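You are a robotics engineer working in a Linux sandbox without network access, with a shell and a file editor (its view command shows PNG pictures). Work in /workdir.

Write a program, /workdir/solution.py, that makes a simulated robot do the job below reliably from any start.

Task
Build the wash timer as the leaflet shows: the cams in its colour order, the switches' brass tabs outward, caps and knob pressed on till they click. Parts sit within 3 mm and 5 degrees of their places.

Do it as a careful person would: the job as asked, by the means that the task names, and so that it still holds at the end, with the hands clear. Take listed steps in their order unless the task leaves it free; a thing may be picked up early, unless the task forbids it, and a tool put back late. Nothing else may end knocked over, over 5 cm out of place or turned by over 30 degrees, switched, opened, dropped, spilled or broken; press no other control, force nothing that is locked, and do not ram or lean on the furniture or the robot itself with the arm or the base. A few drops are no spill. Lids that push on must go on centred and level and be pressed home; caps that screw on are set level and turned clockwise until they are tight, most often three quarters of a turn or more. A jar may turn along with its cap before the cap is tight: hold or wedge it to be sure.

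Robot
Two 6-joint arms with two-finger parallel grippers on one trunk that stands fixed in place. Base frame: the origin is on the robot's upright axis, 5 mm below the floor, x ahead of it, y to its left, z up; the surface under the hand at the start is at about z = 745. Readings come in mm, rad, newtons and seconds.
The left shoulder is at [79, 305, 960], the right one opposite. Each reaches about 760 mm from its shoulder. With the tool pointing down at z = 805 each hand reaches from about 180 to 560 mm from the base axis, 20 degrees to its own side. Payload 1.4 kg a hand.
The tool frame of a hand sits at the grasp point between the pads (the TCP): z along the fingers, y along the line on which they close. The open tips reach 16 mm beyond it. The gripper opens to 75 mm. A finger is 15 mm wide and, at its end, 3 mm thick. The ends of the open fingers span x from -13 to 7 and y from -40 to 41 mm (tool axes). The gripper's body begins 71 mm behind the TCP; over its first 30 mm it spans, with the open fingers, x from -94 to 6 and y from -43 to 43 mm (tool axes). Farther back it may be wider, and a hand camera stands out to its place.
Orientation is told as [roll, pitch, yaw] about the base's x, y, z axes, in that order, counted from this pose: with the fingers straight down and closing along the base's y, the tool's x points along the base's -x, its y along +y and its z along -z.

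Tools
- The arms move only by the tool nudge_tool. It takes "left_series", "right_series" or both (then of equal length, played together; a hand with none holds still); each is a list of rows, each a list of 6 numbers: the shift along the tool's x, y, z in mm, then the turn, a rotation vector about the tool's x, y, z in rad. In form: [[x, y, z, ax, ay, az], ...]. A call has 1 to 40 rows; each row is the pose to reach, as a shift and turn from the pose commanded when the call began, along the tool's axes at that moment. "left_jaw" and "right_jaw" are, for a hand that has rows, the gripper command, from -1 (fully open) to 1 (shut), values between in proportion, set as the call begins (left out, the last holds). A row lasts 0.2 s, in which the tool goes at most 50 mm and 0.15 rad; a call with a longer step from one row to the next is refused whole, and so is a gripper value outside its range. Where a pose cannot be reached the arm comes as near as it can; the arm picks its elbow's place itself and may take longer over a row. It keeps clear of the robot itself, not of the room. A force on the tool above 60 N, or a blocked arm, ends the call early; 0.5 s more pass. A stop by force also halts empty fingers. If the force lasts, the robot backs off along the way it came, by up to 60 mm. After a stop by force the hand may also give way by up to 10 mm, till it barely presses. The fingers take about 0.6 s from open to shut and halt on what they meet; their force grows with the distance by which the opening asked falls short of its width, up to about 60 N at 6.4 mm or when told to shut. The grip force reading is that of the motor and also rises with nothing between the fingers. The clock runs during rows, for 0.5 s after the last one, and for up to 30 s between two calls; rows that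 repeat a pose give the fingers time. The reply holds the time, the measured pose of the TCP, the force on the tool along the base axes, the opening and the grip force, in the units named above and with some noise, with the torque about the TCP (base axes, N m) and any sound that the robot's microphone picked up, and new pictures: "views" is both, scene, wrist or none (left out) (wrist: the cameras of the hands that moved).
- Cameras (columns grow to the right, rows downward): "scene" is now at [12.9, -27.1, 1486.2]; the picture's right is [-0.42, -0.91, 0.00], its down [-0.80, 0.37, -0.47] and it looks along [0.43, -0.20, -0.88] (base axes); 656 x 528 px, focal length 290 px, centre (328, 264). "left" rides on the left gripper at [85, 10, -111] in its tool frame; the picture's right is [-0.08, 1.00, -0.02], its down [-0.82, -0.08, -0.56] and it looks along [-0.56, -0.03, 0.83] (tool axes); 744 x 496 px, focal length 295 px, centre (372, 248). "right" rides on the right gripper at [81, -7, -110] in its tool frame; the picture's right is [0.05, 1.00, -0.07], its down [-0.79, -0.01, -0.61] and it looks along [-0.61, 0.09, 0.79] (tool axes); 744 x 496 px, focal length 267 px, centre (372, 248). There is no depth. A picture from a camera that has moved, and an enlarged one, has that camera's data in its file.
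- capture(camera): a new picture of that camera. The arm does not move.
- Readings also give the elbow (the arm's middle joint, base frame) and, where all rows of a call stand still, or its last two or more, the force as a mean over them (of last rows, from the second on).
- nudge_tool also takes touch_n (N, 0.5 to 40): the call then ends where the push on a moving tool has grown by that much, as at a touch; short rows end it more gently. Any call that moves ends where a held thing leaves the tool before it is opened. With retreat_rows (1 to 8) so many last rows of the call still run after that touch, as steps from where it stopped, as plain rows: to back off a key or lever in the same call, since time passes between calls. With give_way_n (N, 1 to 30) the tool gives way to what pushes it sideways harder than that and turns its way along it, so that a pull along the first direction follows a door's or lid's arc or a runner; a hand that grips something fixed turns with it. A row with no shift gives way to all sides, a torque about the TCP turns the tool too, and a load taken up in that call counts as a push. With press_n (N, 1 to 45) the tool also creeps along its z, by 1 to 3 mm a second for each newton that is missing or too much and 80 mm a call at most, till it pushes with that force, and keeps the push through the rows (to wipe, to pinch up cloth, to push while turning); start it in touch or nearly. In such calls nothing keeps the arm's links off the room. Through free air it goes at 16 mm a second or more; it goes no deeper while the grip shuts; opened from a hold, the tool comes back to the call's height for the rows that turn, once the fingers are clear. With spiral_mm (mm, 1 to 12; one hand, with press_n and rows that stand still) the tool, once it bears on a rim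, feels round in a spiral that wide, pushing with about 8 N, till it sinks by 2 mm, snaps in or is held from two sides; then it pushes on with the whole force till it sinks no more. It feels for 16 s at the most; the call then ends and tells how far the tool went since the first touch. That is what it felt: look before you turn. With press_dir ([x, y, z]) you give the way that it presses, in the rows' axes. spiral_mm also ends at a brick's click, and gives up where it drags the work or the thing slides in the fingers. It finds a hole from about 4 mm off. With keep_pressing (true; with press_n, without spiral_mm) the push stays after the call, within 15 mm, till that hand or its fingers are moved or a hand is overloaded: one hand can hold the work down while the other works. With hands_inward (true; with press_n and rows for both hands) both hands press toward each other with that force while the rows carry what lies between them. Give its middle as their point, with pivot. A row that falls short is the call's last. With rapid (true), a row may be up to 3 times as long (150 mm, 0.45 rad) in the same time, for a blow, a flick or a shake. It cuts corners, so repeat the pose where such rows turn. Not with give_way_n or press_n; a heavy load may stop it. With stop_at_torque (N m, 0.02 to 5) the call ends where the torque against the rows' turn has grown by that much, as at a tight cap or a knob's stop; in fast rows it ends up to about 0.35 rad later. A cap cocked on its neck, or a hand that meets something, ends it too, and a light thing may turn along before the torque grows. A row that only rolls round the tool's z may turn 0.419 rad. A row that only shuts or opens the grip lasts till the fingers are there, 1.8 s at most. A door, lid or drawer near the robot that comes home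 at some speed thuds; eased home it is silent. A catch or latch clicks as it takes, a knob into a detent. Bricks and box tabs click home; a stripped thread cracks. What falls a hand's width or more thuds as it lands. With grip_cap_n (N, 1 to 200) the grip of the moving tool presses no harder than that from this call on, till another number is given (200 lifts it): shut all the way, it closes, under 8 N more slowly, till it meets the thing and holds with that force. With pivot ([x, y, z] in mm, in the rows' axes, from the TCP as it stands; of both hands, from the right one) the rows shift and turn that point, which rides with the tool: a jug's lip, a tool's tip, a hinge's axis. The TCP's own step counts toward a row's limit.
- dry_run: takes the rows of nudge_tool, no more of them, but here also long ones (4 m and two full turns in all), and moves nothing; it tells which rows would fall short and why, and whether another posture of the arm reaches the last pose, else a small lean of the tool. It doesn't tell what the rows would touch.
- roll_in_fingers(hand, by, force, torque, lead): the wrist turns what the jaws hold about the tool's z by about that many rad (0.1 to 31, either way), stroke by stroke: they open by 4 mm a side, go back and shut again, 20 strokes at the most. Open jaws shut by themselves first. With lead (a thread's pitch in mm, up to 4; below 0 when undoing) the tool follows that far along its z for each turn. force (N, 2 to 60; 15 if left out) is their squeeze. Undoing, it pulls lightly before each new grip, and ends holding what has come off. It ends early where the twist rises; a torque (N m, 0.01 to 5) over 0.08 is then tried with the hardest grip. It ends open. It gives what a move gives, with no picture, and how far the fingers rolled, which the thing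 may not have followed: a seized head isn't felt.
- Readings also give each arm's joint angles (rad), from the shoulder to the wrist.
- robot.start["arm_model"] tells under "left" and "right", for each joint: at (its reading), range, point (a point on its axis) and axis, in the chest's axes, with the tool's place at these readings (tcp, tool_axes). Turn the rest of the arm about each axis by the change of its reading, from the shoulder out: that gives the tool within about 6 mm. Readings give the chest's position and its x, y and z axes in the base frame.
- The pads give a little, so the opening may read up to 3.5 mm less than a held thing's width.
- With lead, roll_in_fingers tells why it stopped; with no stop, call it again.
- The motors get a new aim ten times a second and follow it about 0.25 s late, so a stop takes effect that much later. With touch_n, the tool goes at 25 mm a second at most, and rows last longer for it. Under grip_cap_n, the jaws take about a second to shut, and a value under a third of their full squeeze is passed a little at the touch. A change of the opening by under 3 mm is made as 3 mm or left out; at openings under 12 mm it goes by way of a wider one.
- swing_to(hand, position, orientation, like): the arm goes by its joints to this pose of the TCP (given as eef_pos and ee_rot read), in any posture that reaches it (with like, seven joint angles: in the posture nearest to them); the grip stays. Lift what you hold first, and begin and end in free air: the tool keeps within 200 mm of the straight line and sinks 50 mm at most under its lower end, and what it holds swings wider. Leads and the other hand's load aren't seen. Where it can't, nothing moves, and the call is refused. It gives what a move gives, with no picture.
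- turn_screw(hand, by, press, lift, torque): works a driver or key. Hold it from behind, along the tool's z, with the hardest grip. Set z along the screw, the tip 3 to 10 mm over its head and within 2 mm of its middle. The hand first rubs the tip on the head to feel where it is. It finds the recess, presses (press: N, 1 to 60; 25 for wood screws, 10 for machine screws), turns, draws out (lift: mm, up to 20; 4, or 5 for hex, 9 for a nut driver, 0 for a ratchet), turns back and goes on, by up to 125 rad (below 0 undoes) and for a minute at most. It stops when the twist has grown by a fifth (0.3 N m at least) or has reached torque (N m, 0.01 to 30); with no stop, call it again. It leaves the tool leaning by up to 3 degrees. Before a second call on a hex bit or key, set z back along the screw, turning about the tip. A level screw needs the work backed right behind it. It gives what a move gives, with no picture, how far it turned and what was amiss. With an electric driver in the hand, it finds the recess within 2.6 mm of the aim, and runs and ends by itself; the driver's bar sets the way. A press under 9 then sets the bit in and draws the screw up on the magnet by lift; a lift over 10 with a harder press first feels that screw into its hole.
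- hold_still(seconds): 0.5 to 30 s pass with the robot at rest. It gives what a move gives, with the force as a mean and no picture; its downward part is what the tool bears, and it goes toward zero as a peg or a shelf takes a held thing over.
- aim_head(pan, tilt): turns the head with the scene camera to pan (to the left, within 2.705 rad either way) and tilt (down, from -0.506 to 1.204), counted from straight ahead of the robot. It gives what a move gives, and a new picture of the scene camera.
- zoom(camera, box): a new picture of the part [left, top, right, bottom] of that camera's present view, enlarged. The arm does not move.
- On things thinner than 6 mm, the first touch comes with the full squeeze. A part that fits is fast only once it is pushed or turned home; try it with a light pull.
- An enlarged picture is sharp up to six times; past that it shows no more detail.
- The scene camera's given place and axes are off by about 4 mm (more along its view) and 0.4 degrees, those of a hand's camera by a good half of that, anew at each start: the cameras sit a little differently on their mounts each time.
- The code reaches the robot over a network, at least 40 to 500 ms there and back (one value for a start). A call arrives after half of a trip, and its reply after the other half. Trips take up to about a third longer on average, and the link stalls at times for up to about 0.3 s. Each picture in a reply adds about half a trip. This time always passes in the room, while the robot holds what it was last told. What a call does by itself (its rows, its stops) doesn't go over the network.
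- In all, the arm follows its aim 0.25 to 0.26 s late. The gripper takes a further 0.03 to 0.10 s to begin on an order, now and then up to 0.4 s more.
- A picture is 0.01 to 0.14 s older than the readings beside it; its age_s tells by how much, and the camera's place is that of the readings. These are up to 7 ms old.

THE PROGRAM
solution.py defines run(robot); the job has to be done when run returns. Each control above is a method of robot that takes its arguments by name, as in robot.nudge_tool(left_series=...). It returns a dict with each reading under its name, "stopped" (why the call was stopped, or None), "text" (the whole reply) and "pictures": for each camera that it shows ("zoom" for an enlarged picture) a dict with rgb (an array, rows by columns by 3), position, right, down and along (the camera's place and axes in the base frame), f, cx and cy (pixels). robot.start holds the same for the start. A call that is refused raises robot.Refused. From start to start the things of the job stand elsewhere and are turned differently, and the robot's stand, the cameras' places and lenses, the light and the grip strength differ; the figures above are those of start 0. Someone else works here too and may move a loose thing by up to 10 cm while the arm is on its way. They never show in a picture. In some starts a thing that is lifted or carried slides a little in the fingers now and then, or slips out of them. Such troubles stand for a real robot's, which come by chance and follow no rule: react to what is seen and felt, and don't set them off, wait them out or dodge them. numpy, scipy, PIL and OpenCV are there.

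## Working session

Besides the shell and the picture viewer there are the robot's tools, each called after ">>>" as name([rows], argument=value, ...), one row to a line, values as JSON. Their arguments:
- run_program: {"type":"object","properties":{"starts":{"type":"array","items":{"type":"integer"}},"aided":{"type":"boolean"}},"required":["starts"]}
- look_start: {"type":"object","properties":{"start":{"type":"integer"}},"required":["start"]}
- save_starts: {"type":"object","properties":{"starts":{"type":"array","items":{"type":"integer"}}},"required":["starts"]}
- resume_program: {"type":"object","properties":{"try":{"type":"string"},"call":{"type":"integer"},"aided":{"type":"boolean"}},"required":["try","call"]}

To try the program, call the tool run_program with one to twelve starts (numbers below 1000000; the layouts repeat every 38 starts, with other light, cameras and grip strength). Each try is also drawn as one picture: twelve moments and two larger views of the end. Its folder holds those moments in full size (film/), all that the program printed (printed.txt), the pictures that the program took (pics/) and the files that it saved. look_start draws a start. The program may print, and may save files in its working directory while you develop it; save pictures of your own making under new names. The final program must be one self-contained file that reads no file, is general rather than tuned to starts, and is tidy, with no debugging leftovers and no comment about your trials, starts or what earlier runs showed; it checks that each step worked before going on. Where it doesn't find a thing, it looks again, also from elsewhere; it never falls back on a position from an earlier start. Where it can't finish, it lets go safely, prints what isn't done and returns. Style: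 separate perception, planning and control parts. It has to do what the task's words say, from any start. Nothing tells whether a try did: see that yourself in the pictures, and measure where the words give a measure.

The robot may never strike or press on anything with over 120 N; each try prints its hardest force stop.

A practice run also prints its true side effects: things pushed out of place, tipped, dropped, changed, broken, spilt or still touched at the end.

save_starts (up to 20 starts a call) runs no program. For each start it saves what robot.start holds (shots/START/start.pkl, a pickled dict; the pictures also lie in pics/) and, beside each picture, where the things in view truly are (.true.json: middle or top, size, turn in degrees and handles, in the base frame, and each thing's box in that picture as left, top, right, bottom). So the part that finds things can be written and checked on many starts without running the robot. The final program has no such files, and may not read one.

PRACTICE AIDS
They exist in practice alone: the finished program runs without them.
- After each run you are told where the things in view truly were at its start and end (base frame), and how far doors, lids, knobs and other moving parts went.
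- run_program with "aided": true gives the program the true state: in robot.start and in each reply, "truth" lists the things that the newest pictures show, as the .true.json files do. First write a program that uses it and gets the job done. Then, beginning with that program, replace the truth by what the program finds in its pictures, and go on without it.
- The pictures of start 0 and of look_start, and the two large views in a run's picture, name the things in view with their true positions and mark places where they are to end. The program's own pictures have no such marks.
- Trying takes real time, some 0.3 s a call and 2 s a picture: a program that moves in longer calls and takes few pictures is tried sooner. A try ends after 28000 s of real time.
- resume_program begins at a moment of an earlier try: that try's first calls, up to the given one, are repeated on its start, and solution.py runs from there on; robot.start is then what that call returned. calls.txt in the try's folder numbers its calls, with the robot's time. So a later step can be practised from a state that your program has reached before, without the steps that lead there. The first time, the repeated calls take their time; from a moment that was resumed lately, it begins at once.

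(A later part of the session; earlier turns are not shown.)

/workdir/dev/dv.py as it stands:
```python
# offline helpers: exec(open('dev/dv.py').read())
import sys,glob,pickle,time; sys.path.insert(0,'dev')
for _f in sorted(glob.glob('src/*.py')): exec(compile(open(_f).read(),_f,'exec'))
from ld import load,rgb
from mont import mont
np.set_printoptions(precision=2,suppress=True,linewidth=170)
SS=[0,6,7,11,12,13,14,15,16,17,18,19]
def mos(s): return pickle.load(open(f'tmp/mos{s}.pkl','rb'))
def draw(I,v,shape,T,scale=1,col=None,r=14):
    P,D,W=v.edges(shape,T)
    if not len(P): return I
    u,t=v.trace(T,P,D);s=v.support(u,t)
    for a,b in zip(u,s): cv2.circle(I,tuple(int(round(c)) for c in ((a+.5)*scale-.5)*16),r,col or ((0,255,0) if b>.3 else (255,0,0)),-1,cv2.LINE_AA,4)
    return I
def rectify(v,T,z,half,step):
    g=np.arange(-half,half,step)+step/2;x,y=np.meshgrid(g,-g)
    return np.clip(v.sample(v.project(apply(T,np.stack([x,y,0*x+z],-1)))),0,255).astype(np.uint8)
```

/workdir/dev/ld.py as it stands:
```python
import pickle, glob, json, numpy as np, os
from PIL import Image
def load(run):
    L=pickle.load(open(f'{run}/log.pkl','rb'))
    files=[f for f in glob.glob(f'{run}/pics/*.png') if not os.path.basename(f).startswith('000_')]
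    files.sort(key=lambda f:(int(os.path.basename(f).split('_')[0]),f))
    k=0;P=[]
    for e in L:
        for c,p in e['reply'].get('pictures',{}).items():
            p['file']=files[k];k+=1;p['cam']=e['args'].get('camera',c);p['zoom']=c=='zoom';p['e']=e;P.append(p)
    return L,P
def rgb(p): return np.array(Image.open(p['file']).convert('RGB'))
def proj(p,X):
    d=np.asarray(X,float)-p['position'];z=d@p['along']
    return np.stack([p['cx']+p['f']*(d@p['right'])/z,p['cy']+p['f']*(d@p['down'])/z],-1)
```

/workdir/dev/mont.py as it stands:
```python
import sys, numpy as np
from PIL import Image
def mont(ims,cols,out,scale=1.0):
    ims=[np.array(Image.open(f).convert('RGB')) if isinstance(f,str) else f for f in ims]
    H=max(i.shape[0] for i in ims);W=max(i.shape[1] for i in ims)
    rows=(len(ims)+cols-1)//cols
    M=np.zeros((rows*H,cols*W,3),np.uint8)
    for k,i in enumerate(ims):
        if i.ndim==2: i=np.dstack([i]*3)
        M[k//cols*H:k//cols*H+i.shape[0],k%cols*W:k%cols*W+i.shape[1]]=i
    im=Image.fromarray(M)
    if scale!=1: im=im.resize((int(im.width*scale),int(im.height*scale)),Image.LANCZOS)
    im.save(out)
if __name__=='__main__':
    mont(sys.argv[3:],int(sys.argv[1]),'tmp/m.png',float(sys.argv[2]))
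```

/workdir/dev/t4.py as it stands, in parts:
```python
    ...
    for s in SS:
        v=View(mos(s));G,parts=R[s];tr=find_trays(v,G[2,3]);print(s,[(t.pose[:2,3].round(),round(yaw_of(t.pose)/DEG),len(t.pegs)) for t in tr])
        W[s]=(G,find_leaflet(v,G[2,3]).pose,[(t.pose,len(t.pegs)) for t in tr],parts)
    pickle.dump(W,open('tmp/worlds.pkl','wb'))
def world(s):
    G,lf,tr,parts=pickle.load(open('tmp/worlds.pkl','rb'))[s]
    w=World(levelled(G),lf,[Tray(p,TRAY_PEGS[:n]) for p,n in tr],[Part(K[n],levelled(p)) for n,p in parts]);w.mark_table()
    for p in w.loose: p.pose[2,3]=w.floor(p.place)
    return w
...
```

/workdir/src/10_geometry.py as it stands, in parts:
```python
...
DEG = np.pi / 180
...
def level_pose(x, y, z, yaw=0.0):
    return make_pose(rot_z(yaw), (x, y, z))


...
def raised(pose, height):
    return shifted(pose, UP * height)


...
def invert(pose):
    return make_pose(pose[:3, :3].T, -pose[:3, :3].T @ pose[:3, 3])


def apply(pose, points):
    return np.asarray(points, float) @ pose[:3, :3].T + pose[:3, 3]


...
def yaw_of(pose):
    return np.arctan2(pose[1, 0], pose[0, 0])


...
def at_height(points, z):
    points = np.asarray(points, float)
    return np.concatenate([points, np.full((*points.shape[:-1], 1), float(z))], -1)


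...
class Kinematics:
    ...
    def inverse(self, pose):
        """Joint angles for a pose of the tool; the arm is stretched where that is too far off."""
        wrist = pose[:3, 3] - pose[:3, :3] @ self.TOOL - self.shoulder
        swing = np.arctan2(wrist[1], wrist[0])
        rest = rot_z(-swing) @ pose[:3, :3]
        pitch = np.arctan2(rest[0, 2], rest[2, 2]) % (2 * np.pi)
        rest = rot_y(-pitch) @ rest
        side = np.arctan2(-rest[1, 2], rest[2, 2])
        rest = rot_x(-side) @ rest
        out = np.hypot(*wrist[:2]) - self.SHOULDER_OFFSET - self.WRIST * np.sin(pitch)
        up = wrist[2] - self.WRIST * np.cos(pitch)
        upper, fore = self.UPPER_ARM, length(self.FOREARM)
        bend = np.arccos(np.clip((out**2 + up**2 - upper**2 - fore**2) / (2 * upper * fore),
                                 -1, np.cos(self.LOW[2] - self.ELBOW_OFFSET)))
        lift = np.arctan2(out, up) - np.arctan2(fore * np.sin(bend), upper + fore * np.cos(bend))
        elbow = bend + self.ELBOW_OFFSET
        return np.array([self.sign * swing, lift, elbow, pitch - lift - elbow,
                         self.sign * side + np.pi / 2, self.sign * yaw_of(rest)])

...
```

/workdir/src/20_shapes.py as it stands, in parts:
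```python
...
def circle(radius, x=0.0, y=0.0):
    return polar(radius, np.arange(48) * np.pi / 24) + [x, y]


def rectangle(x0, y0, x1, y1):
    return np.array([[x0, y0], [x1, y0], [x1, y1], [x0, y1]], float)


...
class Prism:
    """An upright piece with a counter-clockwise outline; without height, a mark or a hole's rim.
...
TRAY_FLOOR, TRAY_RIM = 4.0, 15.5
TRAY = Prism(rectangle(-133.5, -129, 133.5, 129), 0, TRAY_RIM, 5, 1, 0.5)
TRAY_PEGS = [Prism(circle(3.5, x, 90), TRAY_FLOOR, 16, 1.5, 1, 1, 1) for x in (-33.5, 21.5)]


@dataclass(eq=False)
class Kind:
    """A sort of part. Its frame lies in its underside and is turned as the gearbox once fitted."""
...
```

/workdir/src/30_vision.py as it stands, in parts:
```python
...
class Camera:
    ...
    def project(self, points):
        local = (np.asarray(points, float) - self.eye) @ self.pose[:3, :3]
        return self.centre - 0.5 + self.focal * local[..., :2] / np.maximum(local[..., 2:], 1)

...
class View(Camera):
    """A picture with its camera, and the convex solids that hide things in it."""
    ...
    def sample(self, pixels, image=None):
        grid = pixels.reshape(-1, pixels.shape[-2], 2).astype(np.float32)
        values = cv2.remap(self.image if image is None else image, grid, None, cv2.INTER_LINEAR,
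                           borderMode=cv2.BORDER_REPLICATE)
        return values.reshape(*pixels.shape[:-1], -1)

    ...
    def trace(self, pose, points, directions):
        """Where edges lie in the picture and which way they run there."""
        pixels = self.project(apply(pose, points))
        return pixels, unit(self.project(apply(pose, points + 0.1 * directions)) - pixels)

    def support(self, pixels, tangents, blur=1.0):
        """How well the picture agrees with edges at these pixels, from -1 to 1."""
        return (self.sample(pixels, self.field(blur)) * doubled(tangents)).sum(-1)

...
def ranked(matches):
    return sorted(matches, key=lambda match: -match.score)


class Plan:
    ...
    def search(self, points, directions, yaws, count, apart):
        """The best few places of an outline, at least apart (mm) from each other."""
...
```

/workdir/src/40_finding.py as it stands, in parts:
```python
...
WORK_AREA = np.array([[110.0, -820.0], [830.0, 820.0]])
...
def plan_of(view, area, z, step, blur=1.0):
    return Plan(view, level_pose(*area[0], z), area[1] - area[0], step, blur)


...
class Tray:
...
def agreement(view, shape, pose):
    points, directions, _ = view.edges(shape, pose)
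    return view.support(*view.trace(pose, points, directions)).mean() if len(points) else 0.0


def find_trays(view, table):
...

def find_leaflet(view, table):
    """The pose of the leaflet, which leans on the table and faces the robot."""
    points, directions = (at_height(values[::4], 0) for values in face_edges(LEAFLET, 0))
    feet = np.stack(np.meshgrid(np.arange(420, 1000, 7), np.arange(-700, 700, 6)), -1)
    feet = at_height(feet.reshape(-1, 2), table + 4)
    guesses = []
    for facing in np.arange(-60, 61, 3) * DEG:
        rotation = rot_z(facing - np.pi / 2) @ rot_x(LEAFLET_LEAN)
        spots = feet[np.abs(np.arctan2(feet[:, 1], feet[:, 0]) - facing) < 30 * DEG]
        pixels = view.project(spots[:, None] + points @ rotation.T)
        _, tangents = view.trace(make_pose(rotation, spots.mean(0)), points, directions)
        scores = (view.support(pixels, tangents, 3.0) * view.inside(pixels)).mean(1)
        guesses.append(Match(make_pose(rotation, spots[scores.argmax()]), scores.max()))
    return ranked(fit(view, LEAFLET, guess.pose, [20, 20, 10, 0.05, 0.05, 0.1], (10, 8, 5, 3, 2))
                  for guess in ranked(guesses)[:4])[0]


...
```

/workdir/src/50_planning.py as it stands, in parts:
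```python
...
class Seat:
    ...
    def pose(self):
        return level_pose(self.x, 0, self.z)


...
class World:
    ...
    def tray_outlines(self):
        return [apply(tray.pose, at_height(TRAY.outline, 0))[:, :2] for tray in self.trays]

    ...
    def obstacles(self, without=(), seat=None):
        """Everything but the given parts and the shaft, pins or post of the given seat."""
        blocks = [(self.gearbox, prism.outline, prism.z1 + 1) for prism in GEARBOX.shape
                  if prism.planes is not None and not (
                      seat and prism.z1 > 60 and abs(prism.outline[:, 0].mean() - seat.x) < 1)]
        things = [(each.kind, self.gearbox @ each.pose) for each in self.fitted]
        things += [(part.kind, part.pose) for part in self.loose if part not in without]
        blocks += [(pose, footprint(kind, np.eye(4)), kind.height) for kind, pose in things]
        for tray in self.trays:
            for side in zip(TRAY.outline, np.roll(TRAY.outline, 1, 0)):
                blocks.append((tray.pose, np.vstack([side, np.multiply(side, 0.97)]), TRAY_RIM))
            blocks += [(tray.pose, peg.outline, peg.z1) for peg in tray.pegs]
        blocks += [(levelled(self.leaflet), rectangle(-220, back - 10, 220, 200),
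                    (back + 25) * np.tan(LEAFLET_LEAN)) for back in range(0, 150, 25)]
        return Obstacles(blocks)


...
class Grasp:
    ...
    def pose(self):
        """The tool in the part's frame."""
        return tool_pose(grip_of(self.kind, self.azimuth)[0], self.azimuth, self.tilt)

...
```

View /workdir/start0/pics/000_scene.png

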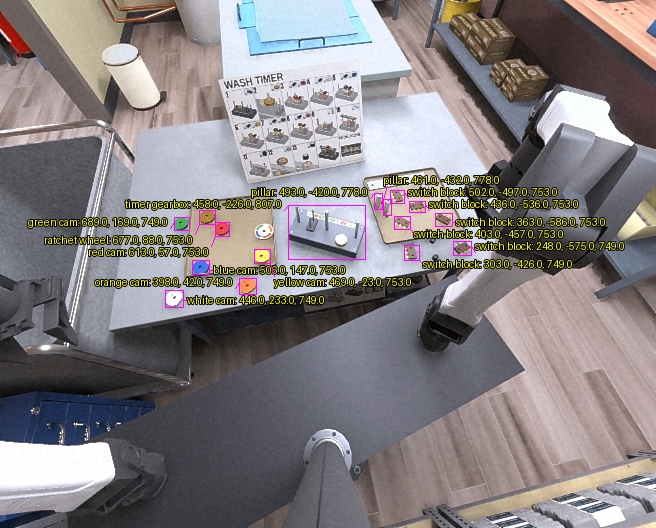

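```bash
cd /workdir && cat > dev/t5.py <<'E'
exec(open('dev/dv.py').read())
p=mos(7);cv2.imwrite('tmp/m.png',p['rgb'][100:1300,250:1800,::-1])
print(p['truth'][:2])
E
python3 dev/t5.py; ls runs/005_start2/pics | head -80 | tr '\n' ' '
```

```text
[{'name': 'timer gearbox', 'centre': [491.0, -61.0, 811.0], 'size': [210.0, 100.0, 124.0], 'yaw': -141.0, 'tilt': 0, 'foot_top_z': [749.0, 873.0]}, {'name': 'ratchet wheel', 'centre': [555.0, 190.0, 757.0], 'size': [50.0, 50.0, 8.0], 'yaw': 167.0, 'tilt': 0, 'foot_top_z': [753.0, 761.0]}]
000_left.json 000_left.png 000_right.json 000_right.png 000_scene.json 000_scene.png 003_scene.json 003_scene.png 004_zoom.json 004_zoom.png 008_left.json 008_left.png 010_left.json 010_left.png 013_left.json 013_left.png 014_zoom.json 014_zoom.png 016_left.json 016_left.png 019_left.json 019_left.png 021_left.json 021_left.png 022_zoom.json 022_zoom.png 025_left.json 025_left.png 026_zoom.json 026_zoom.png 028_left.json 028_left.png 031_left.json 031_left.png 032_zoom.json 032_zoom.png 034_left.json 034_left.png 037_left.json 037_left.png 040_left.json 040_left.png 041_zoom.json 041_zoom.png 043_left.json 043_left.png 046_left.json 046_left.png 047_zoom.json 047_zoom.png 051_left.json 051_left.png 053_left.json 053_left.png 056_left.json 056_left.png 057_zoom.json 057_zoom.png 058_zoom.json 058_zoom.png 060_zoom.json 060_zoom.png 061_zoom.json 061_zoom.png 064_zoom.json 064_zoom.png 066_zoom.json 066_zoom.png 070_zoom.json 070_zoom.png 073_zoom.json 073_zoom.png 075_zoom.json 075_zoom.png 078_zoom.json 078_zoom.png 081_zoom.json 081_zoom.png 083_zoom.json 083_zoom.png 
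```

View /workdir/tmp/m.png

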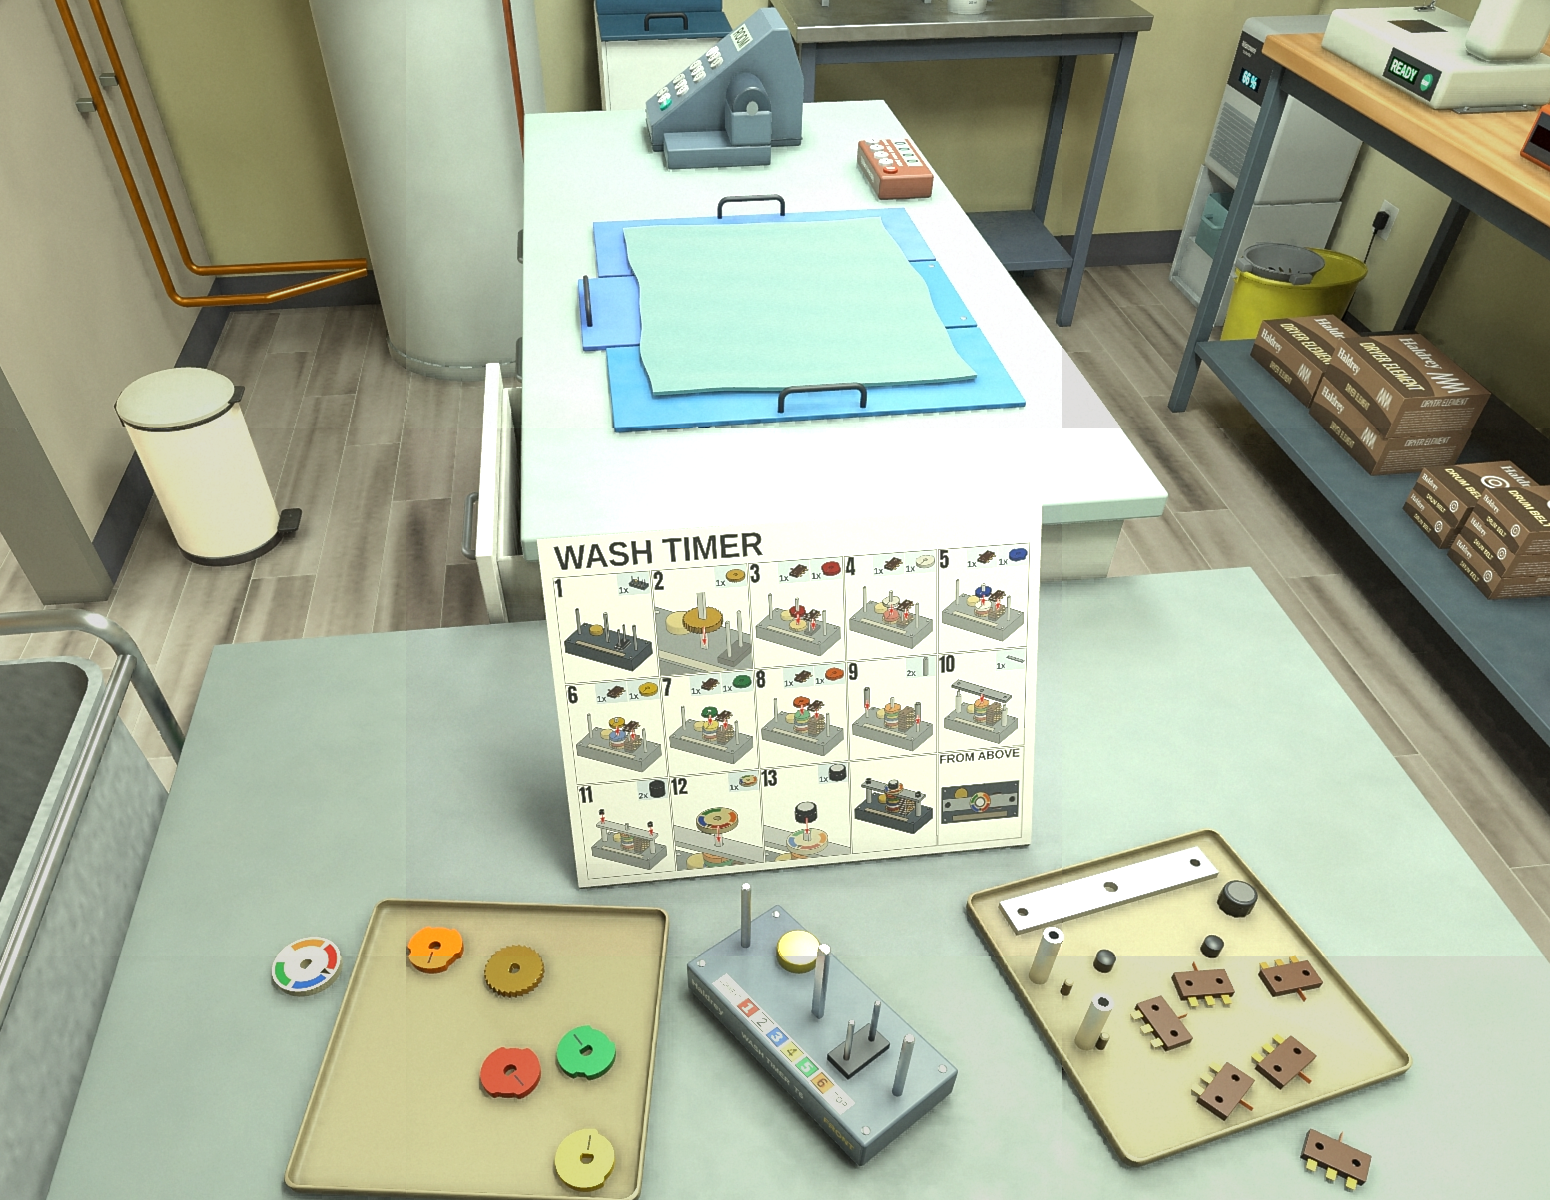

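```bash
cd /workdir && cat > dev/t5.py <<'E'
exec(open('dev/dv.py').read())
W=pickle.load(open('tmp/worlds.pkl','rb'));ims=[]
for s in SS:
    p=mos(s);v=View(p);G,lf,tr,parts=W[s];table=G[2,3];facing=yaw_of(lf)+np.pi/2
    plan = plan_of(v, WORK_AREA, table + TRAY_RIM, 2.0, 1.5);o=[]
    for spot in sorted(plan.search(TRAY.points, TRAY.directions, facing+np.arange(-44,45,1.5)*DEG, 2, 200),key=lambda m:m.pose[1,3]):
        m = ranked(fit(v, [TRAY], spot.pose @ level_pose(x, y, -TRAY_RIM),[5, 5, 0.1, 0.001, 0.001, 0.1], (4, 3, 2)) for x in (-5, 0, 5) for y in (-5, 0, 5))[0]
        o.append('%.2f %.2f yaw %.0f peg %.2f'%(spot.score,m.score,(yaw_of(m.pose)-facing)/DEG,agreement(v,TRAY_PEGS,m.pose)))
        if len(o)==1:
            I=draw(p['rgb'].copy(),v,[TRAY],m.pose);I=draw(I,v,TRAY_PEGS,m.pose,r=8);u=v.project(apply(m.pose,[0,90,10])).astype(int);ims.append(I[u[1]-110:u[1]+110,u[0]-110:u[0]+110])
    print(s,round(facing/DEG),o)
mont(ims,6,'tmp/m.png',1)
E
python3 dev/t5.py
```

```text
0 -8 ['0.83 0.63 yaw -5 peg -0.04', '0.79 0.73 yaw -8 peg 0.00']
6 9 ['0.79 0.70 yaw -2 peg -0.02', '0.80 0.87 yaw -9 peg -0.06']
7 6 ['0.84 0.79 yaw 12 peg -0.12', '0.82 0.76 yaw -9 peg 0.00']
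11 8 ['0.85 0.78 yaw -0 peg -0.19', '0.80 0.75 yaw 6 peg 0.00']
12 -10 ['0.81 0.79 yaw -4 peg 0.36', '0.81 0.74 yaw -5 peg 0.00']
13 6 ['0.82 0.75 yaw -13 peg 0.06', '0.79 0.90 yaw -6 peg -0.00']
14 6 ['0.84 0.76 yaw 5 peg -0.00', '0.79 0.90 yaw 6 peg -0.01']
15 -9 ['0.84 0.78 yaw -0 peg 0.02', '0.80 0.64 yaw 4 peg -0.00']
16 6 ['0.81 0.78 yaw -7 peg -0.00', '0.81 0.71 yaw -8 peg 0.03']
17 -12 ['0.86 0.75 yaw -12 peg -0.05', '0.85 0.72 yaw 4 peg -0.00']
18 -9 ['0.85 0.78 yaw 12 peg 0.03', '0.82 0.76 yaw 19 peg 0.02']
19 -13 ['0.84 0.55 yaw 8 peg 0.06', '0.84 0.87 yaw 7 peg 0.01']
```

View /workdir/tmp/m.png

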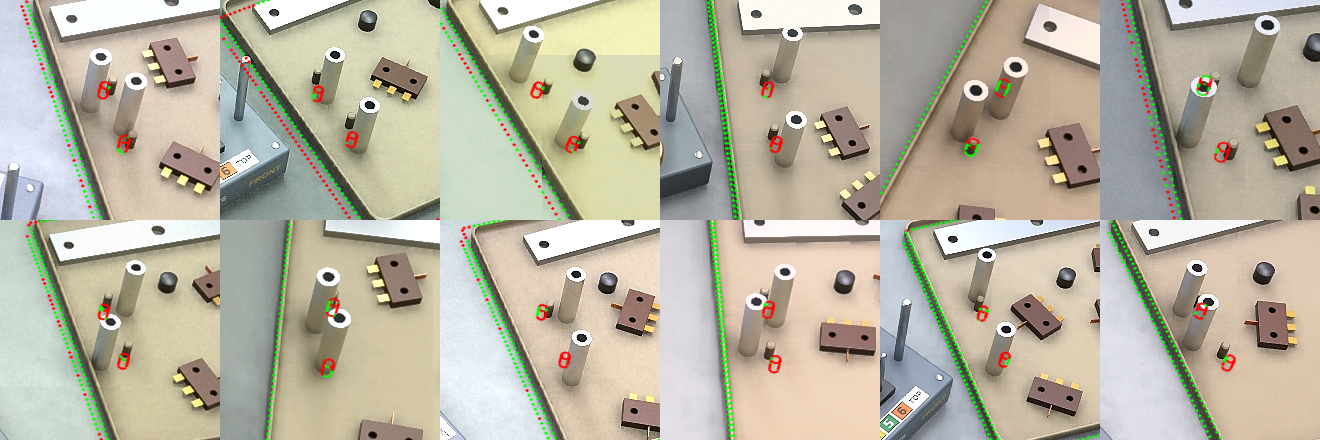

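```bash
cd /workdir && cat > dev/t5.py <<'E'
exec(open('dev/dv.py').read())
W=pickle.load(open('tmp/worlds.pkl','rb'));ims=[]
def wall(view,pose):
    xs=np.arange(112,148,.5);ys=np.arange(-100,101,4.)
    def edge(x,z):
        P=np.c_[np.full(len(ys),x),ys,np.full(len(ys),z)]
        return view.support(*view.trace(pose,P,np.array([0,1.,0])),0).mean()
    near=apply(invert(pose),view.eye)[0]>130
    sc=[edge(x,TRAY_RIM)+edge(x-3.5,TRAY_RIM)+(edge(x,0) if near else edge(x-3.5,TRAY_FLOOR))-2*abs(edge(x+3.5,0 if near else TRAY_RIM)) for x in xs]
    return xs[np.argmax(sc)]
for s in SS:
    p=mos(s);v=View(p);G,lf,tr,parts=W[s];table=G[2,3];facing=yaw_of(lf)+np.pi/2
    plan = plan_of(v, WORK_AREA, table + TRAY_RIM, 2.0, 1.5);o=[]
    for spot in sorted(plan.search(TRAY.points, TRAY.directions, facing+np.arange(-44,45,1.)*DEG, 2, 200),key=lambda m:m.pose[1,3]):
        T=raised(spot.pose,-TRAY_RIM);w=[wall(v,T@level_pose(0,0,0,k*np.pi/2)) for k in range(4)]
        o.append('%.1f x %.1f'%(w[0]+w[2],w[1]+w[3]));T=T@level_pose((w[0]-w[2])/2,(w[1]-w[3])/2,0);a,b=(w[0]+w[2])/2,(w[1]+w[3])/2
        if len(o)==1:
            I=rectify(v,T,15.5,150,.7)
            cv2.rectangle(I,(int((150-a)/.7),int((150-b)/.7)),(int((150+a)/.7),int((150+b)/.7)),(255,0,255),1)
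            for x in(-29,26): cv2.circle(I,(int((150+x)/.7),int((150-86)/.7)),10,(255,0,0),1)
            ims.append(I)
    print(s,round(facing/DEG),o)
mont(ims,4,'tmp/m.png',.8)
E
python3 dev/t5.py
```

```text
0 -8 ['274.0 x 262.0', '271.5 x 258.0']
6 9 ['273.0 x 260.5', '271.5 x 265.0']
7 6 ['275.5 x 270.5', '274.0 x 258.0']
11 8 ['275.0 x 262.5', '275.0 x 260.5']
12 -10 ['274.0 x 262.0', '272.5 x 261.5']
13 6 ['273.0 x 262.5', '272.5 x 258.5']
14 6 ['275.5 x 262.5', '275.0 x 258.0']
15 -9 ['274.0 x 262.0', '274.5 x 263.0']
16 6 ['274.0 x 270.0', '273.5 x 258.5']
17 -12 ['275.0 x 264.0', '274.5 x 263.5']
18 -9 ['278.0 x 270.5', '276.0 x 264.0']
19 -13 ['273.5 x 268.5', '275.0 x 267.0']
```

View /workdir/tmp/m.png

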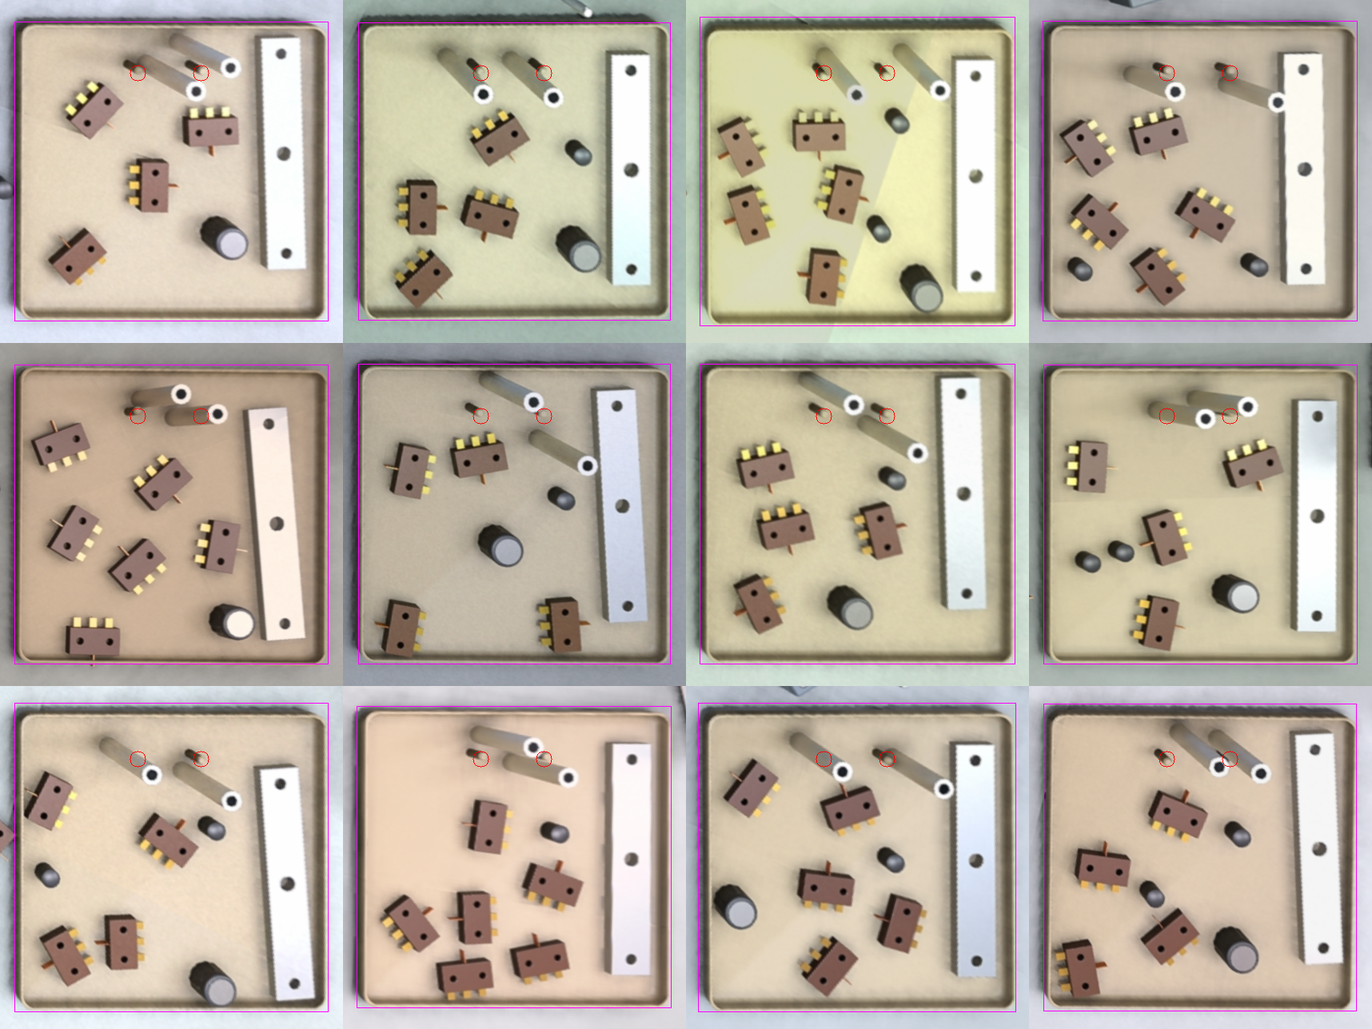

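```bash
cd /workdir && python3 - <<'E'
import re
s=open('src/40_finding.py').read()
a=s.index('@dataclass\nclass Tray');b=s.index('def find_leaflet')
s=s[:a]+'''def find_trays(view, table, facing):
    """Poses of the trays, which lie about square to the table and have a bright rim."""
    def brightness(pose):
        lines = at_height([TRAY.points * scale for scale in (0.98, 1, 1.02)], 0)
        return view.sample(view.project(apply(pose, lines))).sum((1, 2)) @ [-1, 2, -1]

    plan = plan_of(view, WORK_AREA, table + TRAY_RIM, 2.0, 1.5)
    spots = plan.search(TRAY.points, TRAY.directions, facing + np.arange(-44, 45) * DEG, 2, 200)
    shifts = [level_pose(x, y, 0) for x in range(-9, 10) for y in range(-9, 10)]
    return [raised(max((spot.pose @ shift for shift in shifts), key=brightness), -TRAY_RIM)
            for spot in spots if spot.score > 0.45]


'''+s[b:]
open('src/40_finding.py','w').write(s)
s=open('src/20_shapes.py').read()
s=s.replace('TRAY = Prism(rectangle(-133.5, -129, 133.5, 129), 0, TRAY_RIM, 5, 1, 0.5)','TRAY = Prism(rectangle(-133, -127.3, 133, 127.3), 0, TRAY_RIM, 5)')
s=s.replace('TRAY_PEGS = [Prism(circle(3.5, x, 90), TRAY_FLOOR, 16, 1.5, 1, 1, 1) for x in (-33.5, 21.5)]','TRAY_PEGS = [circle(4.5, x, 88) for x in (-30.5, 24.5)]           # in the tray of the small parts')
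open('src/20_shapes.py','w').write(s)
s=open('src/50_planning.py').read()
s=s.replace("apply(tray.pose, at_height(TRAY.outline, 0))","apply(tray, at_height(TRAY.outline, 0))")
s=s.replace('''        for tray in self.trays:
            for side in zip(TRAY.outline, np.roll(TRAY.outline, 1, 0)):
                blocks.append((tray.pose, np.vstack([side, np.multiply(side, 0.97)]), TRAY_RIM))
            blocks += [(tray.pose, peg.outline, peg.z1) for peg in tray.pegs]
''','''        sides = np.stack([TRAY.outline, np.roll(TRAY.outline, 1, 0)], 1)
        blocks += [(tray, np.vstack([1.015 * side, 0.985 * side]), TRAY_RIM)
                   for tray in self.trays for side in sides]
        blocks += [(tray, peg, TRAY_RIM + 1) for peg in TRAY_PEGS
                   for tray in sorted(self.trays, key=lambda tray: tray[1, 3])[:1]]
''')
open('src/50_planning.py','w').write(s)
s=open('src/10_geometry.py').read()
s=s.replace('''        bend = np.arccos(np.clip((out**2 + up**2 - upper**2 - fore**2) / (2 * upper * fore),
                                 -1, np.cos(self.LOW[2] - self.ELBOW_OFFSET)))
''','''        reach = upper**2 + fore**2 + 2 * upper * fore * np.cos(self.LOW[2] - self.ELBOW_OFFSET)
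        out = min(out, np.sqrt(max(reach - up**2, 0)))
        bend = np.arccos(np.clip((out**2 + up**2 - upper**2 - fore**2) / (2 * upper * fore), -1, 1))
''').replace("the arm is stretched where that is too far off","the arm falls short where that is too far off")
open('src/10_geometry.py','w').write(s)
s=open('dev/t4.py').read()
s=s.replace("tr=find_trays(v,G[2,3]);print(s,[(t.pose[:2,3].round(),round(yaw_of(t.pose)/DEG),len(t.pegs)) for t in tr])","lf=find_leaflet(v,G[2,3]).pose;tr=find_trays(v,G[2,3],yaw_of(lf)+np.pi/2)").replace("find_leaflet(v,G[2,3]).pose,[(t.pose,len(t.pegs)) for t in tr]","lf,tr").replace("[Tray(p,TRAY_PEGS[:n]) for p,n in tr]","tr")
open('dev/t4.py','w').write(s)
E
rm tmp/worlds.pkl; cat > dev/t5.py <<'E'
exec(open('dev/t4.py').read())
ims=[]
for s in SS:
    v=View(mos(s));w=world(s);T=min(w.trays,key=lambda t:t[1,3]);I=rectify(v,T,15.5,150,.7);a,b=133,127.3
    cv2.rectangle(I,(int((150-a)/.7),int((150-b)/.7)),(int((150+a)/.7),int((150+b)/.7)),(255,0,255),1)
    for x in(-30.5,24.5): cv2.circle(I,(int((150+x)/.7),int((150-88)/.7)),6,(255,0,0),1)
    ims.append(I[:150])
mont(ims,3,'tmp/m.png',1)
E
python3 dev/t5.py
```

```text
(no output)
```

View /workdir/tmp/m.png

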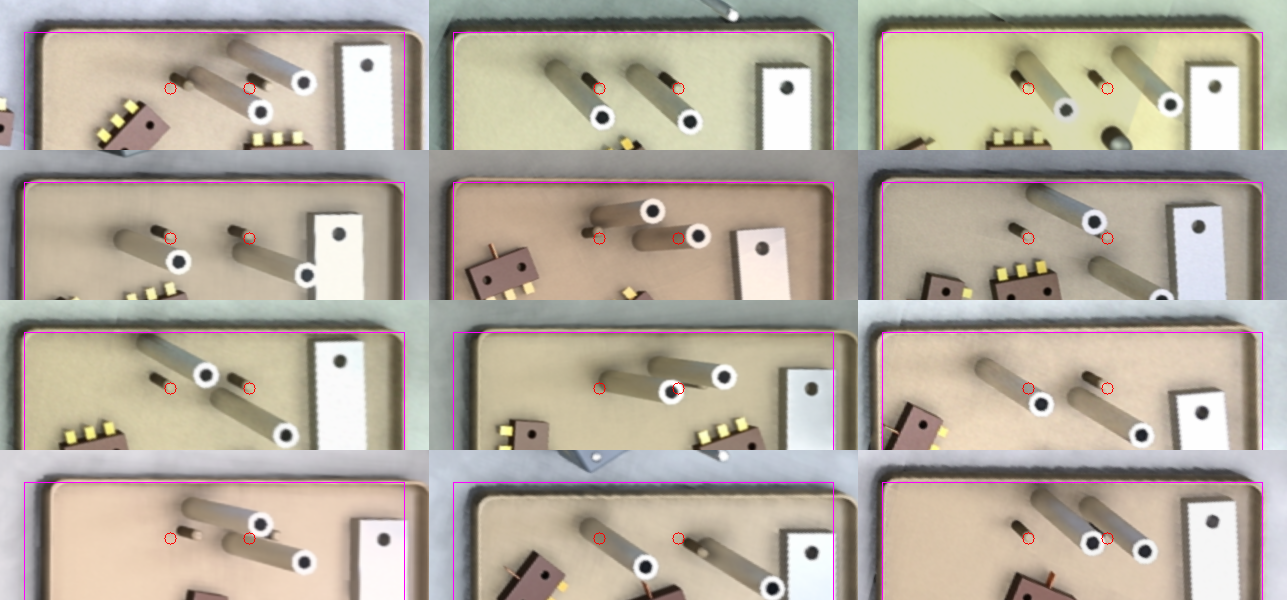

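```bash
cd /workdir && python3 - <<'E'
s=open('src/40_finding.py').read()
s=s.replace('''        return view.sample(view.project(apply(pose, lines))).sum((1, 2)) @ [-1, 2, -1]
''','''        inner, rim, outer = view.sample(view.project(apply(pose, lines))) @ [2, 0, -1]
        return np.tanh((rim - np.maximum(inner, outer)) / 20).sum()
''')
open('src/40_finding.py','w').write(s)
E
sed -i 's/rectangle(-133, -127.3, 133, 127.3)/rectangle(-132, -128, 132, 128)/' src/20_shapes.py; sed -i 's/133,127.3/132,128/; s/I\[:150\]/np.vstack([I[:120],I[-50:]])/' dev/t5.py; rm tmp/worlds.pkl; python3 dev/t5.py
```

```text
(no output)
```

View /workdir/tmp/m.png

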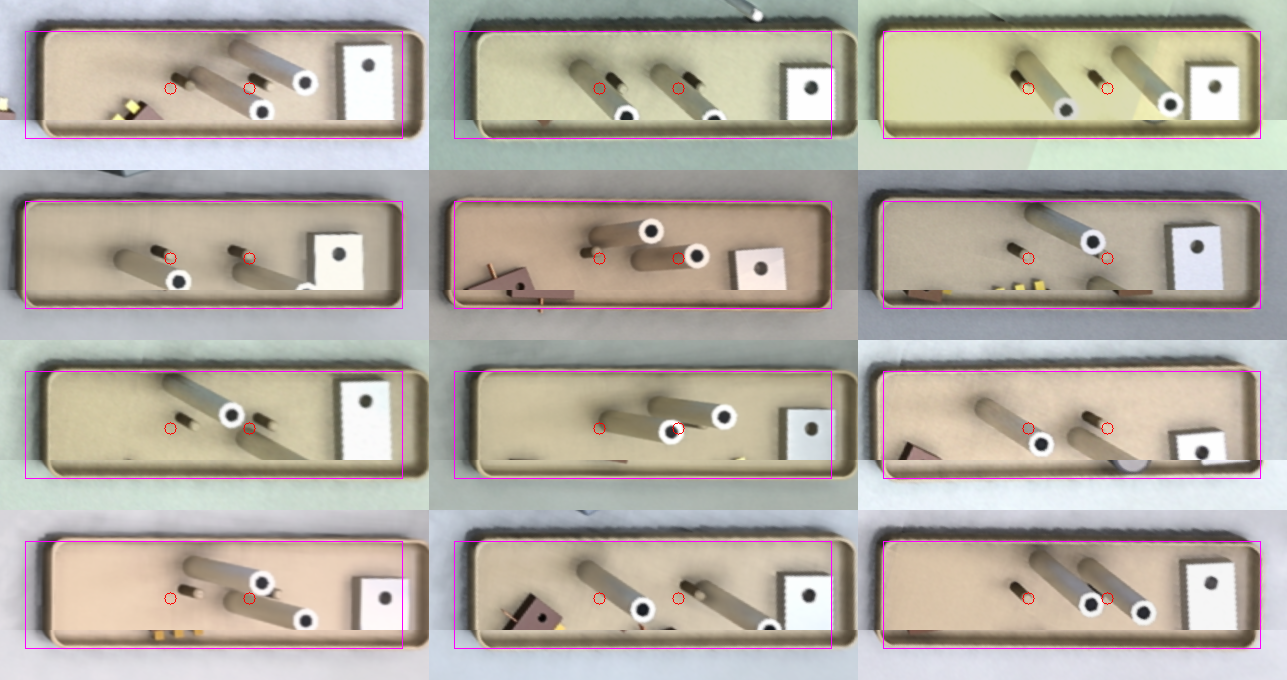

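```bash
cd /workdir && sed -i 's/for x in range(-9, 10) for y in range(-9, 10)/for x in range(-16, 17) for y in range(-16, 17)/' src/40_finding.py;  sed -i 's/I\[:120\],I\[-50:\]/I[:100],I[-40:]/; s/mont(ims,3,.tmp.m.png.,1)/mont(ims,3,"tmp\/m.png",.8)/' dev/t5.py; rm tmp/worlds.pkl; python3 dev/t5.py
```

```text
(no output)
```

View /workdir/tmp/m.png

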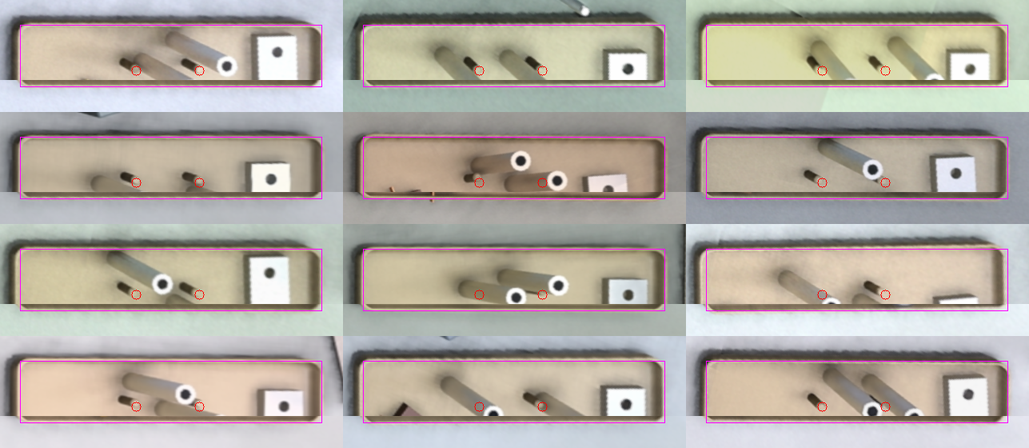

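```bash
cd /workdir && python3 dev/a0.py | grep -E " 2 14| 2 1[0-9] " ; python3 - <<'E'
import sys;sys.path.insert(0,'dev')
from ld import *
L,P=load('runs/005_start2')
print(L[5]['reply']['text'][:1500]);print([ (e['args'].get('left_jaw'),e['reply'].get('time')) for e in L[47:56]])
E
```

```text
2 left 2 14 rms [0.19 0.4  0.61 0.12 0.05 0.1 ] off [ 1.41  0.21  1.69 -0.7   3.73 -0.28] cam [-1.02  2.97 -3.16] g [ 0.05 -0.37  0.52  1.37] b [-0.22 -0.07  0.07  0.   -0.08 -0.14]
2 right 2 14 rms [0.48 0.46 1.01 0.25 0.18 0.08] off [ 0.63 -0.55 -2.5  -0.7   1.89  3.05] cam [-2.94 -2.15  3.67] g [ 0.    0.66 -0.03 -0.27] b [-0.18 -0.05  0.01 -0.09 -0.22 -0.06]
9 left 2 14 rms [0.46 0.5  0.56 0.11 0.12 0.1 ] off [-0.14  2.03 -0.73  1.61  1.65 -3.12] cam [-1.8  -0.84 -4.25] g [ 0.03 -0.21  0.57 -0.2 ] b [-0.24 -0.09  0.08 -0.04 -0.18 -0.12]
9 right 2 14 rms [0.56 0.74 0.82 0.17 0.21 0.11] off [-0.42  2.19 -3.    2.02  0.15 -1.14] cam [-2.57 -3.58  0.06] g [-0.07  0.31  0.41 -0.75] b [-0.32 -0.07  0.08 -0.09 -0.15 -0.11]
10 left 2 13 rms [0.43 0.56 0.26 0.18 0.15 0.13] off [ 0.05  4.56 -4.24  3.22  3.23  2.26] cam [-4.72  2.61 -0.79] g [-0.16  0.3   0.09  0.71] b [-0.25  0.07  0.32  0.14 -0.04 -0.08]
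10 right 2 14 rms [0.42 0.52 0.55 0.17 0.17 0.04] off [-0.8   2.01 -2.19  1.35 -0.22  1.11] cam [-2.08  1.93 -2.58] g [-0.06  0.25  0.71 -0.13] b [-0.23 -0.08  0.01 -0.09 -0.14 -0.09]
taken
[(-1.0, 79.0), (None, None), (None, None), (None, 85.2), (None, None), (None, 88.7), (None, None), (None, 98.2), (None, 99.4)]
```

```bash
cd /workdir && python3 - <<'E'
import sys;sys.path.insert(0,'dev')
from ld import *
L,P=load('runs/005_start2')
print(L[4]['reply']['text'][:1800]);print(L[4]['reply'].keys())
E
```

```text
time: 15.3
left_eef_pos: [364.3, -72.9, 936.1]
left_ee_rot: [-0.003, -0.337, -0.459]
left_contact_force: [-5.0, 7.5, -2.3]
left_mean force: [-6.62, 9.32, -2.93]
left_wrist_torque: [-0.01, 0.11, -0.06]
left_gripper_width: 75.0
left_finger_force: 0.0
left_joint angles: [0.897, 0.726, 0.0, 1.004, 1.105, 1.709, 0.415]
left_elbow: [181.9, 147.1, 1156.9]
right_eef_pos: [50.2, -557.8, 998.7]
right_ee_rot: [-0.011, -0.007, -1.578]
right_contact_force: [2.0, 6.1, -3.5]
right_mean force: [1.45, 5.79, -3.74]
right_wrist_torque: [-0.08, 0.06, 0.07]
right_gripper_width: 75.0
right_finger_force: 0.1
right_joint angles: [-1.597, 0.108, 0.0, 1.635, 1.391, 1.581, -0.019]
right_elbow: [59.1, -348.7, 1222.0]
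left joints allow a turn about the tool's z of: [2.618, -1.571]
chest position: [-0.2, 0.0, 959.9]
chest axes: [[1.0, 0.0, 0.0], [0.0, 1.0, 0.0], [0.0, 0.0, 1.0]]
head pan, tilt: [-0.215, 1.079]
dict_keys(['stopped', 'text', 'time', 'left_eef_pos', 'left_ee_rot', 'left_contact_force', 'left_mean force', 'left_wrist_torque', 'left_gripper_width', 'left_finger_force', 'left_joint angles', 'left_elbow', 'right_eef_pos', 'right_ee_rot', 'right_contact_force', 'right_mean force', 'right_wrist_torque', 'right_gripper_width', 'right_finger_force', 'right_joint angles', 'right_elbow', "left joints allow a turn about the tool's z of", 'chest position', 'chest axes', 'head pan, tilt', 'truth', 'pictures'])
```

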